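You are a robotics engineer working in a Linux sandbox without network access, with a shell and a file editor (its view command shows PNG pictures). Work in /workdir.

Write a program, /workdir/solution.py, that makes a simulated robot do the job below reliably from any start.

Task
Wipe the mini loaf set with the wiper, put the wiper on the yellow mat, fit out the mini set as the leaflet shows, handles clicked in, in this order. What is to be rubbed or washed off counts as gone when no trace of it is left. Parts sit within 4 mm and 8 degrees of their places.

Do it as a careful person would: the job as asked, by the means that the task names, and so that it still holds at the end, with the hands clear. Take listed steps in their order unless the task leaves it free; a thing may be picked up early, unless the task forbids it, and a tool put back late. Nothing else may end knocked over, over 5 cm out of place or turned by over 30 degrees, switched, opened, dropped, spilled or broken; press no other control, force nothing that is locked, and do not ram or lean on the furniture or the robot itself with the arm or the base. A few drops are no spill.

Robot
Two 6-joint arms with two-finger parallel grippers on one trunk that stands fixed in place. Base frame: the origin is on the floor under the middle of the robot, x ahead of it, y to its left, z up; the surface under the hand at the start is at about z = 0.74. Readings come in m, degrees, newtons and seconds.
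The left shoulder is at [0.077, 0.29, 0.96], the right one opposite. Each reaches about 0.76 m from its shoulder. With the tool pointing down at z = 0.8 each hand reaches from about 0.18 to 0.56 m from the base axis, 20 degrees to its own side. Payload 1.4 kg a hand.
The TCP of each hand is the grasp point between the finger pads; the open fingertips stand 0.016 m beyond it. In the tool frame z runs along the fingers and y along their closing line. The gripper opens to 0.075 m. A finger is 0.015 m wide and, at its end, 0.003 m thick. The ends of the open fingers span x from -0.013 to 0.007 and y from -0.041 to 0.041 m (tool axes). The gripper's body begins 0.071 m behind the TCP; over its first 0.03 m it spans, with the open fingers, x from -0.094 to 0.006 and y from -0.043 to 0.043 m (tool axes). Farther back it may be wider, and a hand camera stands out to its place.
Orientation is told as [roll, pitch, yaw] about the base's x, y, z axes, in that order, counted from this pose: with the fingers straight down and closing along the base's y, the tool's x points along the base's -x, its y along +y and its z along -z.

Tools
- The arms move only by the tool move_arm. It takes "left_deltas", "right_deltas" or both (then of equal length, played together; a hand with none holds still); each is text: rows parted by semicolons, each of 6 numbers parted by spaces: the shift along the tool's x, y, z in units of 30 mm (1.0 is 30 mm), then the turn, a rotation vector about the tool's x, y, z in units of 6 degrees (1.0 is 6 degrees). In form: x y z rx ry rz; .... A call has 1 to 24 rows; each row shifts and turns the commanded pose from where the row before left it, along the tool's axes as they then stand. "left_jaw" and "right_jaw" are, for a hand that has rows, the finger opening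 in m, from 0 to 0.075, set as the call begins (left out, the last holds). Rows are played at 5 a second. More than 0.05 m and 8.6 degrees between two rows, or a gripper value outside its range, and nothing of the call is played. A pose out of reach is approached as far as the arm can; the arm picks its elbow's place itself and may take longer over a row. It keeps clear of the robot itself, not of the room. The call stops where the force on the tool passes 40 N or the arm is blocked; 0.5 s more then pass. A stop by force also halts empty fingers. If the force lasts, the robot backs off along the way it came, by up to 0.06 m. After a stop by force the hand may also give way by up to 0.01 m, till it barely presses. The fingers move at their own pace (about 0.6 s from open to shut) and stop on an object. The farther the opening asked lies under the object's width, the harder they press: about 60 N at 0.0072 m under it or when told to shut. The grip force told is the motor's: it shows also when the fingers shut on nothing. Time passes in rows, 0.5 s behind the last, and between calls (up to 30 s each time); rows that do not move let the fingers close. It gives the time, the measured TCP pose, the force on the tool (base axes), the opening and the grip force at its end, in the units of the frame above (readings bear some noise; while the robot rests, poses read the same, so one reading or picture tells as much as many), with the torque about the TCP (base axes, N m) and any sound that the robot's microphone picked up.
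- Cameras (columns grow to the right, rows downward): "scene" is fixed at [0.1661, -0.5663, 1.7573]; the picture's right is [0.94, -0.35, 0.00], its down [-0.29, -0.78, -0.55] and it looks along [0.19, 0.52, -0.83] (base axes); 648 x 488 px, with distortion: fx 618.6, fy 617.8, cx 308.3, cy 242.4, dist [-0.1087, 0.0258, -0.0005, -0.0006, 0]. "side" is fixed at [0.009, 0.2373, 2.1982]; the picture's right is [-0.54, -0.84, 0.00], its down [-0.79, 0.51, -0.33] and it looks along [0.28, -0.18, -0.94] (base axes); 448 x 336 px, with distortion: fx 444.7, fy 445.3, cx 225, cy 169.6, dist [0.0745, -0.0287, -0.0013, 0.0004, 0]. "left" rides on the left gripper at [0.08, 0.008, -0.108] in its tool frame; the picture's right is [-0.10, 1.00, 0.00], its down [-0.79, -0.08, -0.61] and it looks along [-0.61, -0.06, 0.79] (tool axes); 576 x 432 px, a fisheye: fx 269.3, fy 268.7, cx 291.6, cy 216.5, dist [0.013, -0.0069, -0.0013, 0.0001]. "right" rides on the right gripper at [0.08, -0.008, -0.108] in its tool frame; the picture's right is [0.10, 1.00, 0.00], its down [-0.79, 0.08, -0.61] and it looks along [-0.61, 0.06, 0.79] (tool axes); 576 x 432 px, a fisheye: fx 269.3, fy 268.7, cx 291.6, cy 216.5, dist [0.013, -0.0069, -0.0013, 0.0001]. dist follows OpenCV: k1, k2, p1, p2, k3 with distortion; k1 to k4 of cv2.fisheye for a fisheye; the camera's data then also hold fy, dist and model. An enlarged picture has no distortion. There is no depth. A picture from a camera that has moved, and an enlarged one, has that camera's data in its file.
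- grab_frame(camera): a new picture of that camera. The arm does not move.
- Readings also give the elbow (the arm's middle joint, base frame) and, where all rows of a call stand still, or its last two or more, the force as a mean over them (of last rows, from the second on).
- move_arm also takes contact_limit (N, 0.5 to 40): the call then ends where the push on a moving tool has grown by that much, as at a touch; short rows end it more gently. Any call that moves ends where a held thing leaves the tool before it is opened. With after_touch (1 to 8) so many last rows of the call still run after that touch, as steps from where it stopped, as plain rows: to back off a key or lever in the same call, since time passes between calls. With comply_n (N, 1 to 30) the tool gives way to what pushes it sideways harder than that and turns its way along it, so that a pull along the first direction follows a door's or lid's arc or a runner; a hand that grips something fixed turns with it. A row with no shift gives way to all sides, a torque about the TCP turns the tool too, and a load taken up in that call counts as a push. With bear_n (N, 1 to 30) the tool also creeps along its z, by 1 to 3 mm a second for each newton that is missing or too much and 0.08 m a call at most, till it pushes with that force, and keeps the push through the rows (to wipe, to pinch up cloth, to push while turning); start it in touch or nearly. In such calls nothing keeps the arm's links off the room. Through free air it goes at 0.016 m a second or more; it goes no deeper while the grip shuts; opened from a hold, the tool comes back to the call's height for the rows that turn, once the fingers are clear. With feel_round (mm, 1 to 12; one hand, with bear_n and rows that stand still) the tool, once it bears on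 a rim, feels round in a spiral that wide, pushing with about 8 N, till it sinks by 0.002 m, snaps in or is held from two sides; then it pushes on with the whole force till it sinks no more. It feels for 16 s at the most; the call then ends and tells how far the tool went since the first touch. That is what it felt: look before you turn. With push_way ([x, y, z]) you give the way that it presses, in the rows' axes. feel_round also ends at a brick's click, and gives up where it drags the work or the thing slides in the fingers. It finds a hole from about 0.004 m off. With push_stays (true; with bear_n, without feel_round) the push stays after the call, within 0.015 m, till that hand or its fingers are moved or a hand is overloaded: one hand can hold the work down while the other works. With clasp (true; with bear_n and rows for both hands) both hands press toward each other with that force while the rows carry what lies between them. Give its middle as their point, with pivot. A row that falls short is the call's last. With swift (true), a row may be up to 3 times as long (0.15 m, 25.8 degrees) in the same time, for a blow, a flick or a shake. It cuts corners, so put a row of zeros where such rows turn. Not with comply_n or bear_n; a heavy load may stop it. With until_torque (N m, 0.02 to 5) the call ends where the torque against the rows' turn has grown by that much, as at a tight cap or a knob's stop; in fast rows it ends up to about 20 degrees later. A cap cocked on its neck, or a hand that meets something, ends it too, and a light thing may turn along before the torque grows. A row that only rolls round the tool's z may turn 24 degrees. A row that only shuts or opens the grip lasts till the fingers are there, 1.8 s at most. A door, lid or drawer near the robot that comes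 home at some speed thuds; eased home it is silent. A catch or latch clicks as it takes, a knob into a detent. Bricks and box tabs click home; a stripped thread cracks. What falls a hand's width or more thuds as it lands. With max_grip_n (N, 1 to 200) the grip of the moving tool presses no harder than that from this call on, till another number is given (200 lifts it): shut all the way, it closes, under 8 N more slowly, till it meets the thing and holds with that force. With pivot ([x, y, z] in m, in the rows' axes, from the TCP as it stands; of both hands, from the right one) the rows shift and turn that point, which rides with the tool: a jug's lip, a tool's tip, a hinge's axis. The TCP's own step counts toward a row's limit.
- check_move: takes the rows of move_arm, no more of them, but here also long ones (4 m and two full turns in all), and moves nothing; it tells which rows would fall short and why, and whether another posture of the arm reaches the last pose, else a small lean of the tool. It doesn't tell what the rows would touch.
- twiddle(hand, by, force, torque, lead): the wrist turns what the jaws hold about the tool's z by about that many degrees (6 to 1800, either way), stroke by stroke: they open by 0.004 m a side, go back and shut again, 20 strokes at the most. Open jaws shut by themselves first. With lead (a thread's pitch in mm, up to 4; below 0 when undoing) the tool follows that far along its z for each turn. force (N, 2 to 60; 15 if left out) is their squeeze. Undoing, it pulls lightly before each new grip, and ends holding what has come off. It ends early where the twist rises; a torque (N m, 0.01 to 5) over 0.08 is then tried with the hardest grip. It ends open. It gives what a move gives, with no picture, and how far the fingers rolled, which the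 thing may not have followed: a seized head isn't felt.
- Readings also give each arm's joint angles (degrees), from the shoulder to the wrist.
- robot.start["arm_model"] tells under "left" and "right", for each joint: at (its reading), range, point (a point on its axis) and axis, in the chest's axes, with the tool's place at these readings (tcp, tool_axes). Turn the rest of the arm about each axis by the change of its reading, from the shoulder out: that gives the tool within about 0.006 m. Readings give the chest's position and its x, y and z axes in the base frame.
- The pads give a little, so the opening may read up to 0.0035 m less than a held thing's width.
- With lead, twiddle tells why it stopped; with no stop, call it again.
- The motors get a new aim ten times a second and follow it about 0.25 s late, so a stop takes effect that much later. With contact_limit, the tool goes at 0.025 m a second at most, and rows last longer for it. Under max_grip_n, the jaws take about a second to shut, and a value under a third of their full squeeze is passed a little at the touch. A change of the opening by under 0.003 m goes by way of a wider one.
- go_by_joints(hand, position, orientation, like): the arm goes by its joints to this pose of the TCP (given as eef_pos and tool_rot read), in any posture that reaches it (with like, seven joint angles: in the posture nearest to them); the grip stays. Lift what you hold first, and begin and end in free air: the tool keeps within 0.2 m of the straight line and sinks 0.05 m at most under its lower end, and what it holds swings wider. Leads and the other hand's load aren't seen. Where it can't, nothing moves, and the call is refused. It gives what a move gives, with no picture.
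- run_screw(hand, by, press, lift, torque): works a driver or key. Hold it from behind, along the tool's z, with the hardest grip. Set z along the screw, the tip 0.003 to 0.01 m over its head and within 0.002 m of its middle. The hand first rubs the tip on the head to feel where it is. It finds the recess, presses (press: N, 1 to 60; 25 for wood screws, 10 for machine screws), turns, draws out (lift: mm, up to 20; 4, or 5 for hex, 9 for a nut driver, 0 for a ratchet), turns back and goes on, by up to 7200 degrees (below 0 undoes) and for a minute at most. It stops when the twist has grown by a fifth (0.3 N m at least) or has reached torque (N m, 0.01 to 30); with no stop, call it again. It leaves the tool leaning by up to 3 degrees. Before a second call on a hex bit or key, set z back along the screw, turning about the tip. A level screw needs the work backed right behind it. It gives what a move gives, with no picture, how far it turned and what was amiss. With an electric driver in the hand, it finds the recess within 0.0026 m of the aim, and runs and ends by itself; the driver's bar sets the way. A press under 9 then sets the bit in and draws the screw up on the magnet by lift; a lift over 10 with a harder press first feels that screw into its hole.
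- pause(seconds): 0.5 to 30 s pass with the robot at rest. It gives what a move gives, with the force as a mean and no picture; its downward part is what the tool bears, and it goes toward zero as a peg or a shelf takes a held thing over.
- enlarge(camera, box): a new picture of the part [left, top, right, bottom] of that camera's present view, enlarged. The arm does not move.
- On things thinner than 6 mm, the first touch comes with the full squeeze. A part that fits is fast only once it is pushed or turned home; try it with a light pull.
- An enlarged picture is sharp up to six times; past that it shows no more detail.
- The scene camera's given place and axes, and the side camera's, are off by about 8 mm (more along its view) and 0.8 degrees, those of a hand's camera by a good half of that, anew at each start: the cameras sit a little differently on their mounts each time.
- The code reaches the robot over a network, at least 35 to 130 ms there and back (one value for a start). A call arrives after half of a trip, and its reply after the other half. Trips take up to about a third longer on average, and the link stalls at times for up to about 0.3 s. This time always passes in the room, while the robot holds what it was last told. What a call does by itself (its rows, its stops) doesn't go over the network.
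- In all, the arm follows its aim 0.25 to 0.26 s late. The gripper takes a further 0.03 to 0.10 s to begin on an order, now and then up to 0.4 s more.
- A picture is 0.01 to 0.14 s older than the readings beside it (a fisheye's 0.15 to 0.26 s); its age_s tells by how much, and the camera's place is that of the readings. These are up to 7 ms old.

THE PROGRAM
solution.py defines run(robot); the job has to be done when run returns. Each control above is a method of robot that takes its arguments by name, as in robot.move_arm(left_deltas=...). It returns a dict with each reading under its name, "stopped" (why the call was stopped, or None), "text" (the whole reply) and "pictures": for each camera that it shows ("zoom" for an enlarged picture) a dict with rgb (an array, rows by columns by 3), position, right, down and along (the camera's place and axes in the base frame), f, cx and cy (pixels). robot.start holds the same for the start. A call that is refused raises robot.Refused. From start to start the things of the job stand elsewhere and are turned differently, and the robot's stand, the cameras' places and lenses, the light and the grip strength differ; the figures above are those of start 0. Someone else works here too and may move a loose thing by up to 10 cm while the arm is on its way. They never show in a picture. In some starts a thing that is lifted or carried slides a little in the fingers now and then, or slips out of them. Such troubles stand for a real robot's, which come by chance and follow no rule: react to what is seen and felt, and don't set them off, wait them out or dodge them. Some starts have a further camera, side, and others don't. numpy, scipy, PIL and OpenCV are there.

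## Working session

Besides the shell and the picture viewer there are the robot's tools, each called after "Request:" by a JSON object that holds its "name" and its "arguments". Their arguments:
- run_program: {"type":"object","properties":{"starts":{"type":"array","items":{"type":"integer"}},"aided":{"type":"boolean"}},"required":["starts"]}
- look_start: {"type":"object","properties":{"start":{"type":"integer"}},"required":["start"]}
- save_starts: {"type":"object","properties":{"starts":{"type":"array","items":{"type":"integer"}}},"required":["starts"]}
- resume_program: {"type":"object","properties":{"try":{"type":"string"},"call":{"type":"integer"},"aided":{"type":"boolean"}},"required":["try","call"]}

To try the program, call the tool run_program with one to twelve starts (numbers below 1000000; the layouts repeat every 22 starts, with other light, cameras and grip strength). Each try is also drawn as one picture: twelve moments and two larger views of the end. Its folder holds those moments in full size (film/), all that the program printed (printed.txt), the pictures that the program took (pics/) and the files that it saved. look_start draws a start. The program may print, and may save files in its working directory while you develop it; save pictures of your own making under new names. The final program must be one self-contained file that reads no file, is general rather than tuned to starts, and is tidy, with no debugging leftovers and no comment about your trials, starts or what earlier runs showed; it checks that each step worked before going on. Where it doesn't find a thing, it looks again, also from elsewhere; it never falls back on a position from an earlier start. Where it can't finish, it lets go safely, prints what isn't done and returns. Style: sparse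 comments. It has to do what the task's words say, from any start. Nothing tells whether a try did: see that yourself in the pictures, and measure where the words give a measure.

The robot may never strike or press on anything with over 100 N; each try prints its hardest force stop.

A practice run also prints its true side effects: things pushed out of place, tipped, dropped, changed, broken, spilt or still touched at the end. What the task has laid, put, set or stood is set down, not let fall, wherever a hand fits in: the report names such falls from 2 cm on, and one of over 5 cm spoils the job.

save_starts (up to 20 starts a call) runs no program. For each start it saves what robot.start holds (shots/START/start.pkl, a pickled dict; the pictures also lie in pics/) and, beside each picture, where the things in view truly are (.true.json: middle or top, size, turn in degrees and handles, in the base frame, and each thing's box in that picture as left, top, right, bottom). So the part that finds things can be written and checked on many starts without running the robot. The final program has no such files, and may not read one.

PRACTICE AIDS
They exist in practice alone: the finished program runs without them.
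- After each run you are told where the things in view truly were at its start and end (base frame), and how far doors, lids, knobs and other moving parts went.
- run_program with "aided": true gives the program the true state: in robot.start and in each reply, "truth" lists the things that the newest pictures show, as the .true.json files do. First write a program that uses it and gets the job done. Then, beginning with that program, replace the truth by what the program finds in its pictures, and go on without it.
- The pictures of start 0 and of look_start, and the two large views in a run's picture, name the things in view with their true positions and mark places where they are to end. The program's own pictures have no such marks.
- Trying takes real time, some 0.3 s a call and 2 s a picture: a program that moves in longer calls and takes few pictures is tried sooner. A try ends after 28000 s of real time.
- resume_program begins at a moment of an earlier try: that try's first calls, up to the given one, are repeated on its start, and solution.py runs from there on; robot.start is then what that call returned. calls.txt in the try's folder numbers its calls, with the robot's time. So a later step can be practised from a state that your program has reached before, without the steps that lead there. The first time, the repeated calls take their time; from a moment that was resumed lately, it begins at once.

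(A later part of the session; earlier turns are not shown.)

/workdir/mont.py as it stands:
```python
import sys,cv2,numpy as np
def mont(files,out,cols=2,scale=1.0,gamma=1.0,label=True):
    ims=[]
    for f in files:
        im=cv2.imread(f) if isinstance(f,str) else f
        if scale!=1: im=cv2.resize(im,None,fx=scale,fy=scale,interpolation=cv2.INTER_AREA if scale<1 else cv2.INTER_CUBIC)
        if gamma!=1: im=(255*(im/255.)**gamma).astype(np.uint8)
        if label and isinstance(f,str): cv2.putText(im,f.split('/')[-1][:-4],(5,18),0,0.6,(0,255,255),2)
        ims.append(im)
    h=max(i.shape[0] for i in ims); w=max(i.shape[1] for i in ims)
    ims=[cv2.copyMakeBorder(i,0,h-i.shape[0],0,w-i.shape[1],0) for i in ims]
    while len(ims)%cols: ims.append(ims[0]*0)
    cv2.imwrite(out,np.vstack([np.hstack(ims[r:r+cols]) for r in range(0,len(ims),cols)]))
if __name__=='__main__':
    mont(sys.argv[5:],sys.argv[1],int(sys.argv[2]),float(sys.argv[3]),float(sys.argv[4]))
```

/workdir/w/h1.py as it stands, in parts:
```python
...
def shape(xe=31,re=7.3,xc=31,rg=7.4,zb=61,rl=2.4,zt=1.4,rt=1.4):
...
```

View /workdir/tmp/a.png

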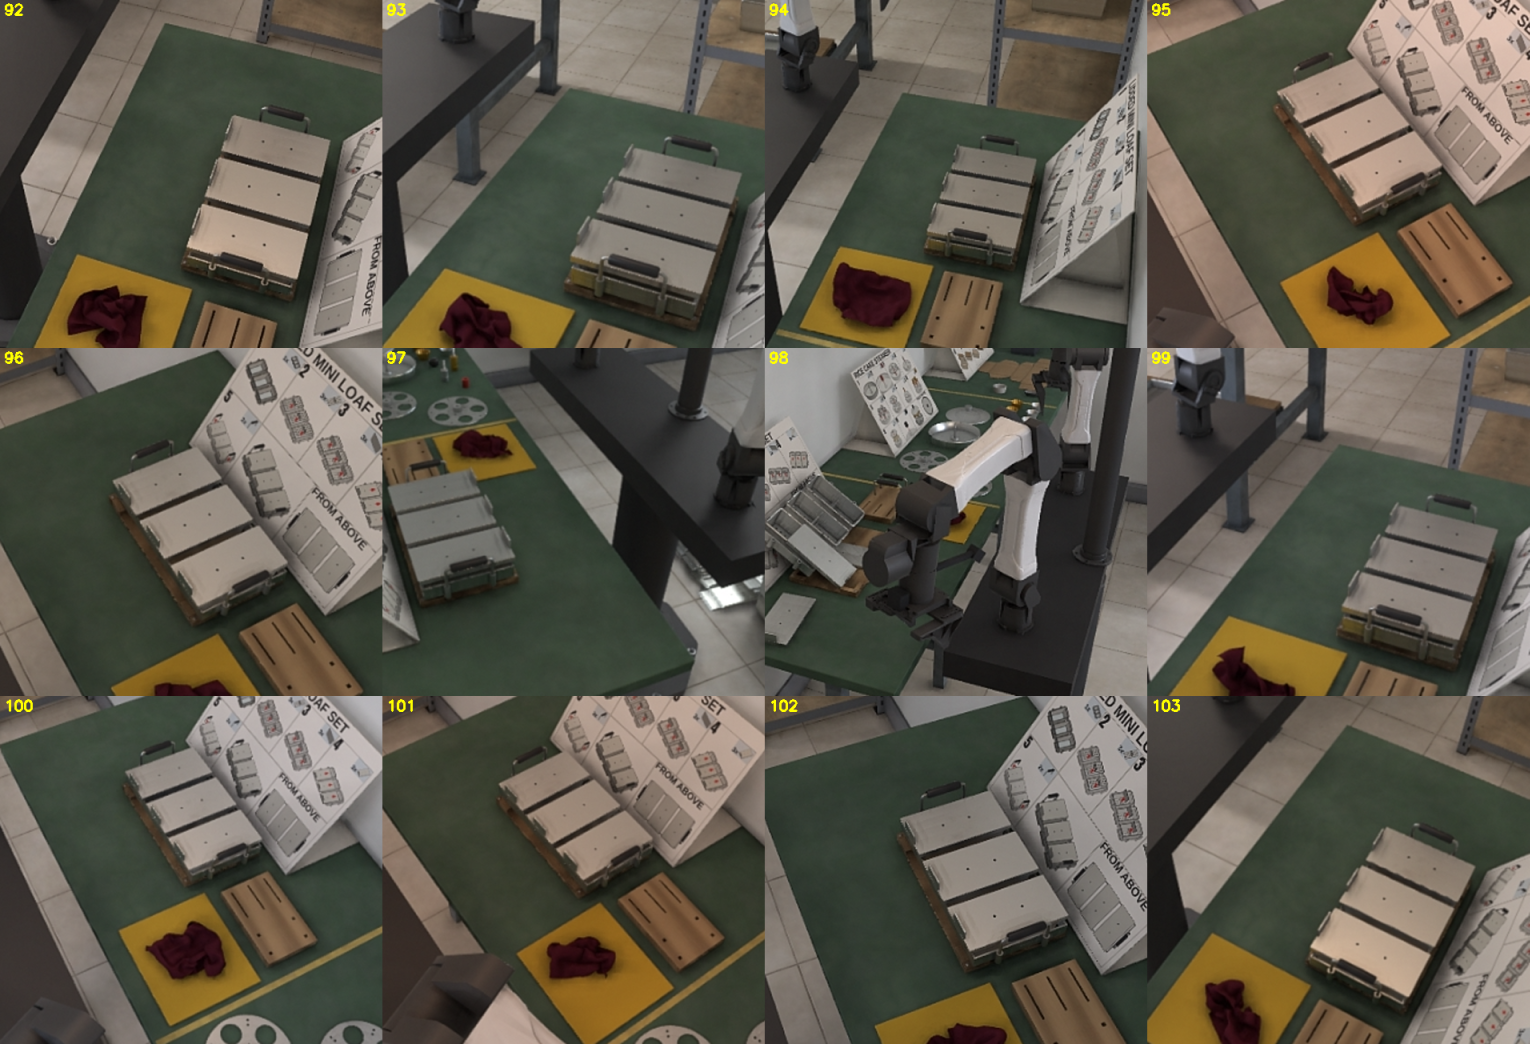

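View /workdir/tmp/b.png

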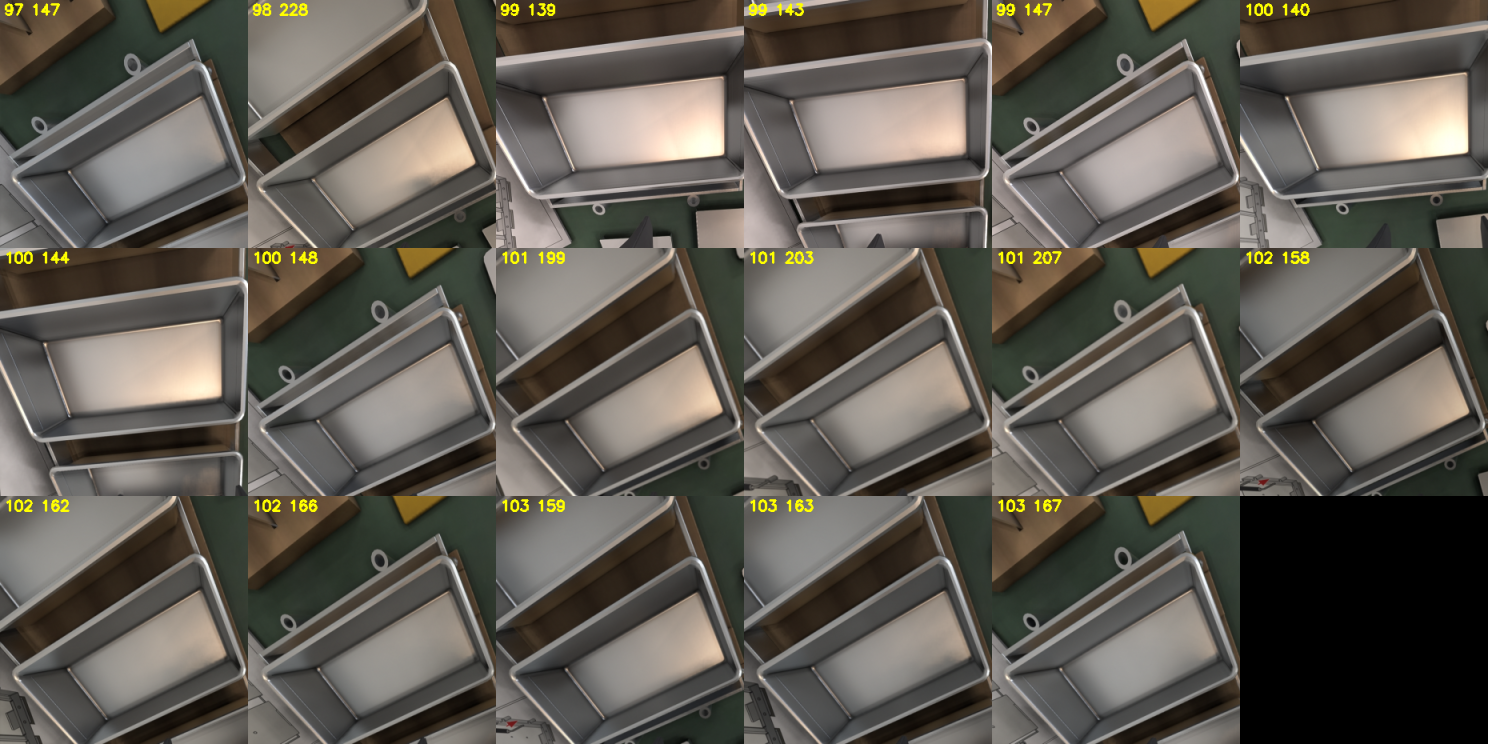

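```bash
cd /workdir && rm -f tmp/a.png tmp/b.png; cat > w/check.py <<'E'
import glob,sys,cv2,os
from mont import mont
num=lambda f:int(os.path.basename(f).split('_')[0])
tins,divs=[],[]
for d in sorted(glob.glob('/workdir/runs/%03d_start*'%int(sys.argv[1])),key=lambda d:int(d.split('start')[1])):
    s=d.split('start')[1]
    fs=sorted(glob.glob(d+'/pics/*.png'),key=num)
    sc=[i for i,f in enumerate(fs) if 'scene' in f]
    k=[k for k in range(3,len(sc)-1) if num(fs[sc[k]])>120 and num(fs[sc[k+1]])-num(fs[sc[k]])<26 and sum('zoom' in f for f in fs[sc[k]:sc[k+1]])>=3][0]
    for f in fs[sc[k]:sc[k+1]]:
        if 'zoom' in f:
            im=cv2.resize(cv2.imread(f),(230,230),interpolation=cv2.INTER_AREA)
            cv2.putText(im,s,(5,18),0,0.6,(0,255,255),2); tins.append(im[20:210] if 0 else im)
    im=cv2.resize(cv2.imread(fs[sc[k+7]])[120:370,170:500],None,fx=1.2,fy=1.2,interpolation=cv2.INTER_CUBIC)
    cv2.putText(im,s,(5,18),0,0.6,(0,255,255),2); divs.append(im)
print(len(tins))
mont(tins,'/workdir/tmp/a.png',8); mont(divs,'/workdir/tmp/b.png',4)
E
./py w/check.py 42
```

```text
36
```

View /workdir/tmp/a.png

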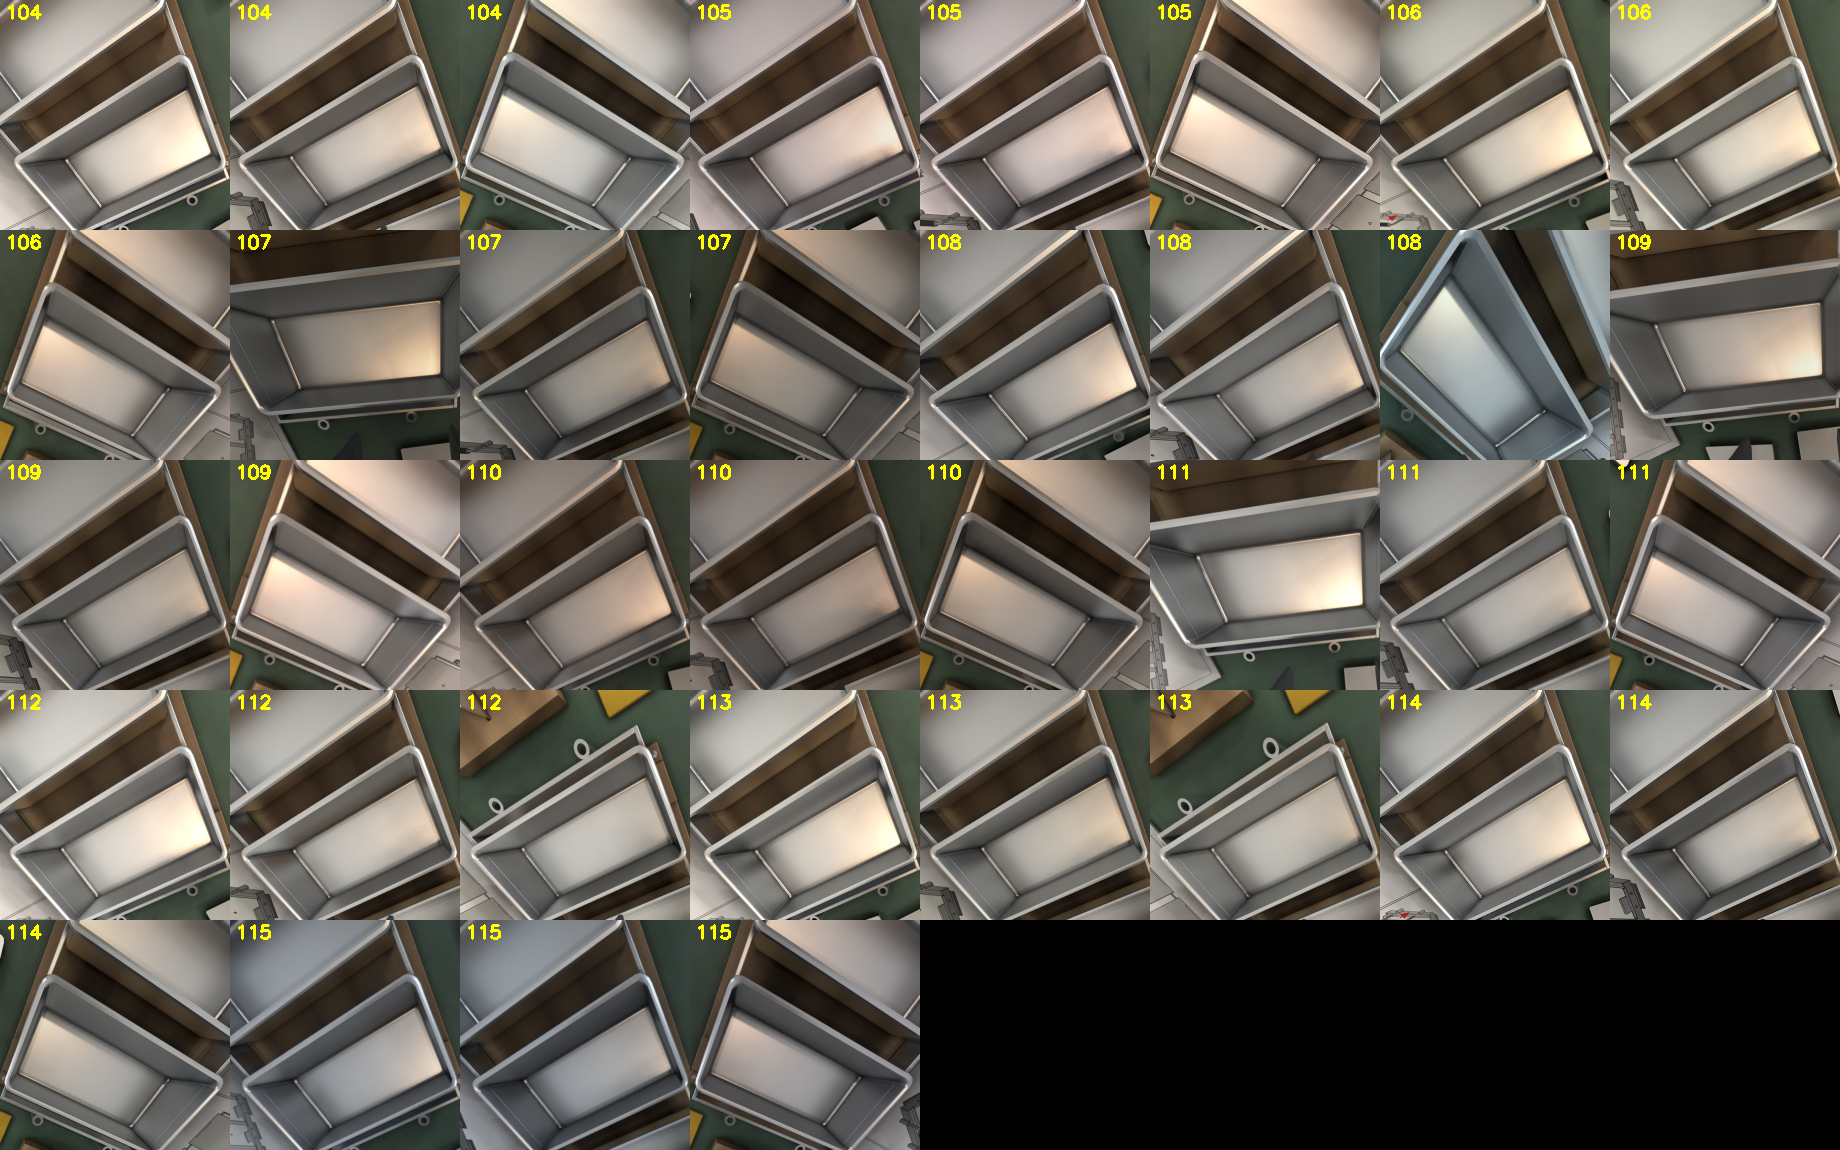

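View /workdir/tmp/b.png

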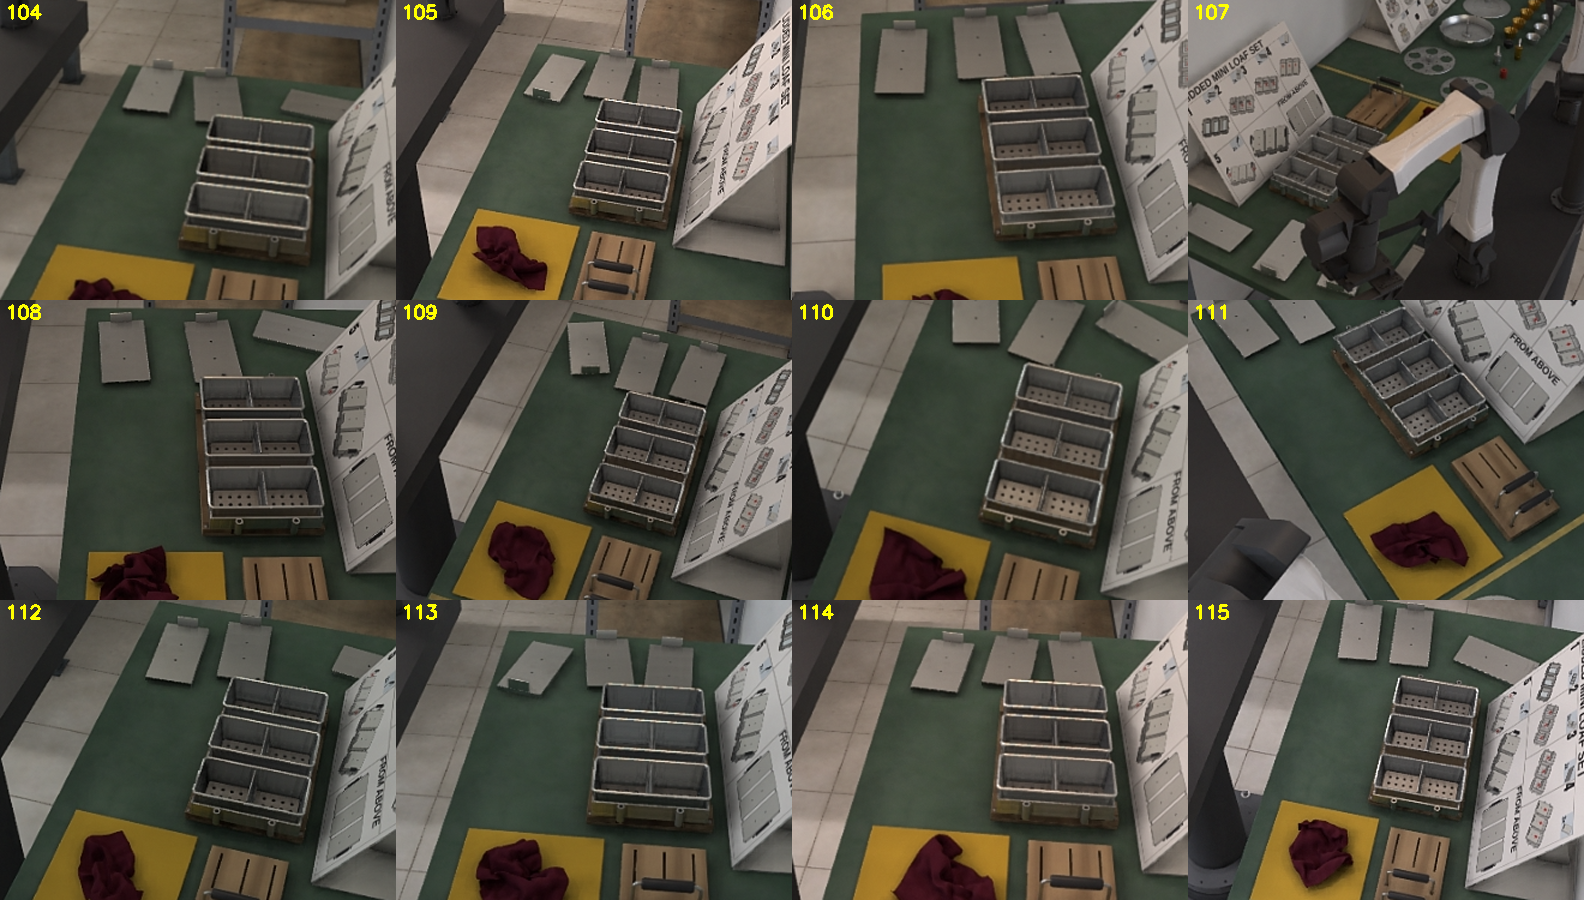

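```bash
cd /workdir && ./py - <<'E'
import glob,os,cv2
from mont import mont
num=lambda f:int(os.path.basename(f).split('_')[0])
def L(s,a,b): return [f for f in sorted(glob.glob('/workdir/runs/042_start%d/pics/*.png'%s),key=num) if a<=num(f)<=b]
for s,a,b in ((110,620,740),(104,1,76),(104,605,725),(111,455,500),(114,529,570),(107,410,421),(112,88,120)):
    print(s,' '.join(os.path.basename(f)[:5].replace('_','') for f in L(s,a,b)))
ims=[]
def add(s,f):
    im=cv2.imread(f); h,w=im.shape[:2]; im=im[:,(w-h)//2:(w+h)//2] if w>h else im
    im=cv2.resize(im,(260,260),interpolation=cv2.INTER_AREA); cv2.putText(im,'%d %d'%(s,num(f)),(5,18),0,0.55,(0,255,255),2); ims.append(im)
add(107,[f for f in L(107,410,419) if 'zoom' not in f][-1])
for f in L(110,620,740):
    if 'zoom' in f: add(110,f)
mont(ims[:21],'/workdir/tmp/a.png',7)
E
```

```text
110 620s 623r 624z 633r 634z 638z 645z 658r 659z 663z 673r 674z 677r 678z 687r 688z 692z 699z 706z 713z 724r 725z 728r 732l 735l 738s
104 007s 008z 009z 010z 011z 013z 014z 015s 016z 017z 021r 025r 031l 034l 035z 036z 042r 045r 051l 052z 055l 059l 066r 070r 075s
104 605s 608r 609z 620r 621z 625z 632z 642r 643z 648s 651r 652z 661r 662z 666z 673z 680z 690r 691z 694r 695z 711r 712z 716r 720l 723s
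111 455s 458l 459z 462s 465l 468l 471l 474l 475z 478l 479z 488l 489z 496l 497z
114 529s 532l 533z 545s 548l 551l 554l 557l 560l 563l 566l 567z
107 415r 416z 420s
112 091s 096l 099l 111s 115l
```

View /workdir/tmp/a.png

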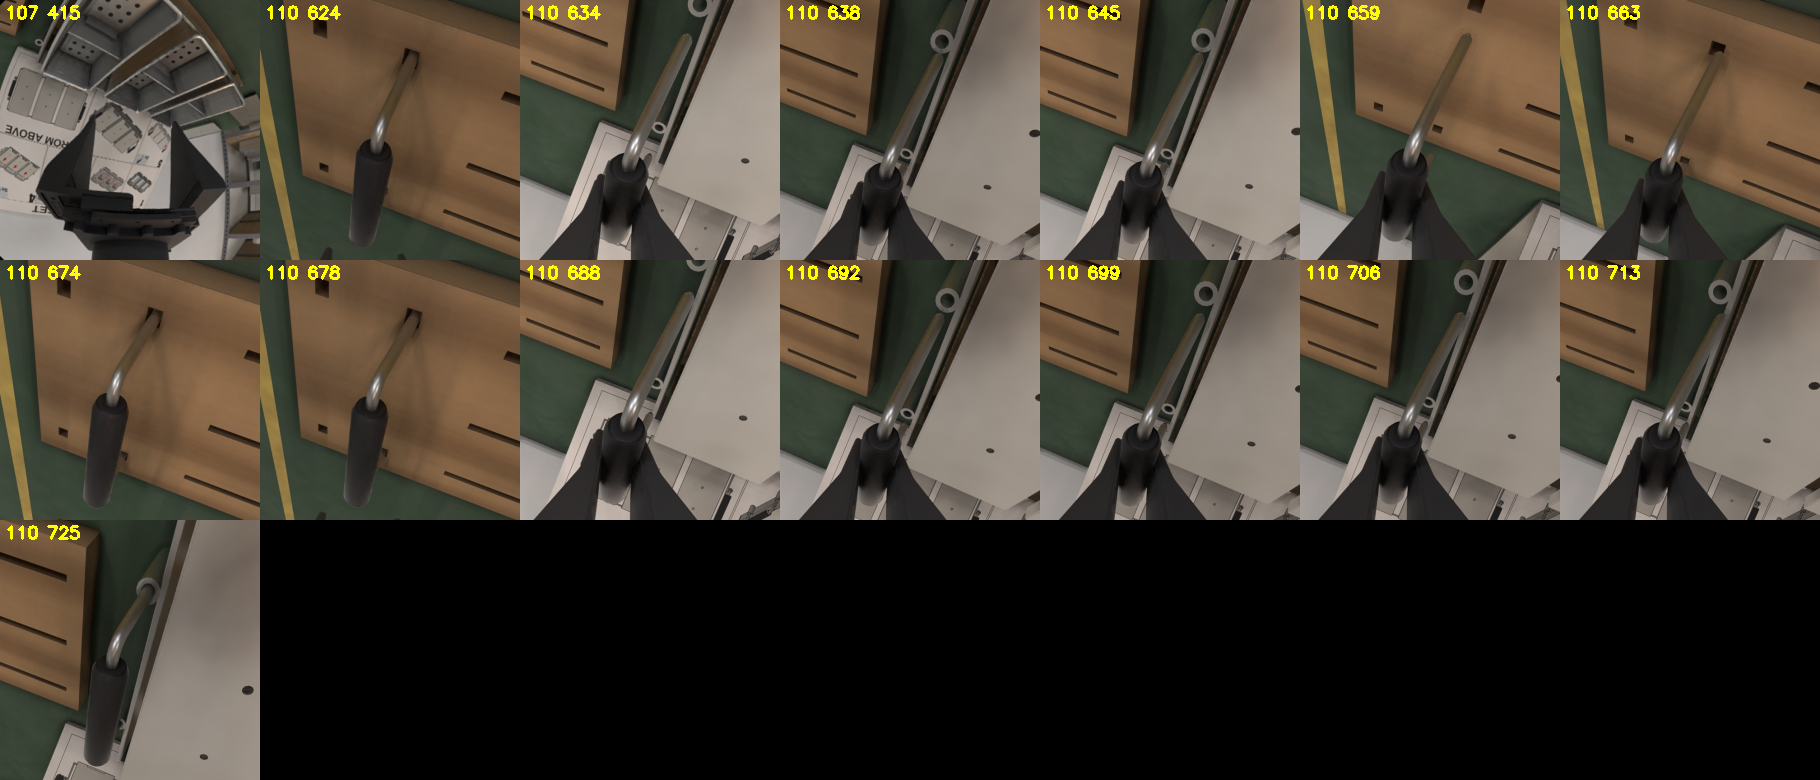

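```bash
cd /workdir && ./py - <<'E'
import glob,os,cv2
from mont import mont
ims=[]
for s,ns in ((111,(399,455,458,462)),(114,(529,532,545,548,566)),(112,(91,96,99,111)),(104,(691,695,712))):
    for n in ns:
        f=glob.glob('/workdir/runs/042_start%d/pics/%03d_*.png'%(s,n))[0]
        im=cv2.imread(f)
        if 'scene' in f: im=im[60:400,80:533]
        im=cv2.resize(im,(360,270),interpolation=cv2.INTER_AREA); cv2.putText(im,'%d %d'%(s,n),(5,18),0,0.55,(0,255,255),2); ims.append(im)
mont(ims,'/workdir/tmp/a.png',4)
E
```

```text
(no output)
```

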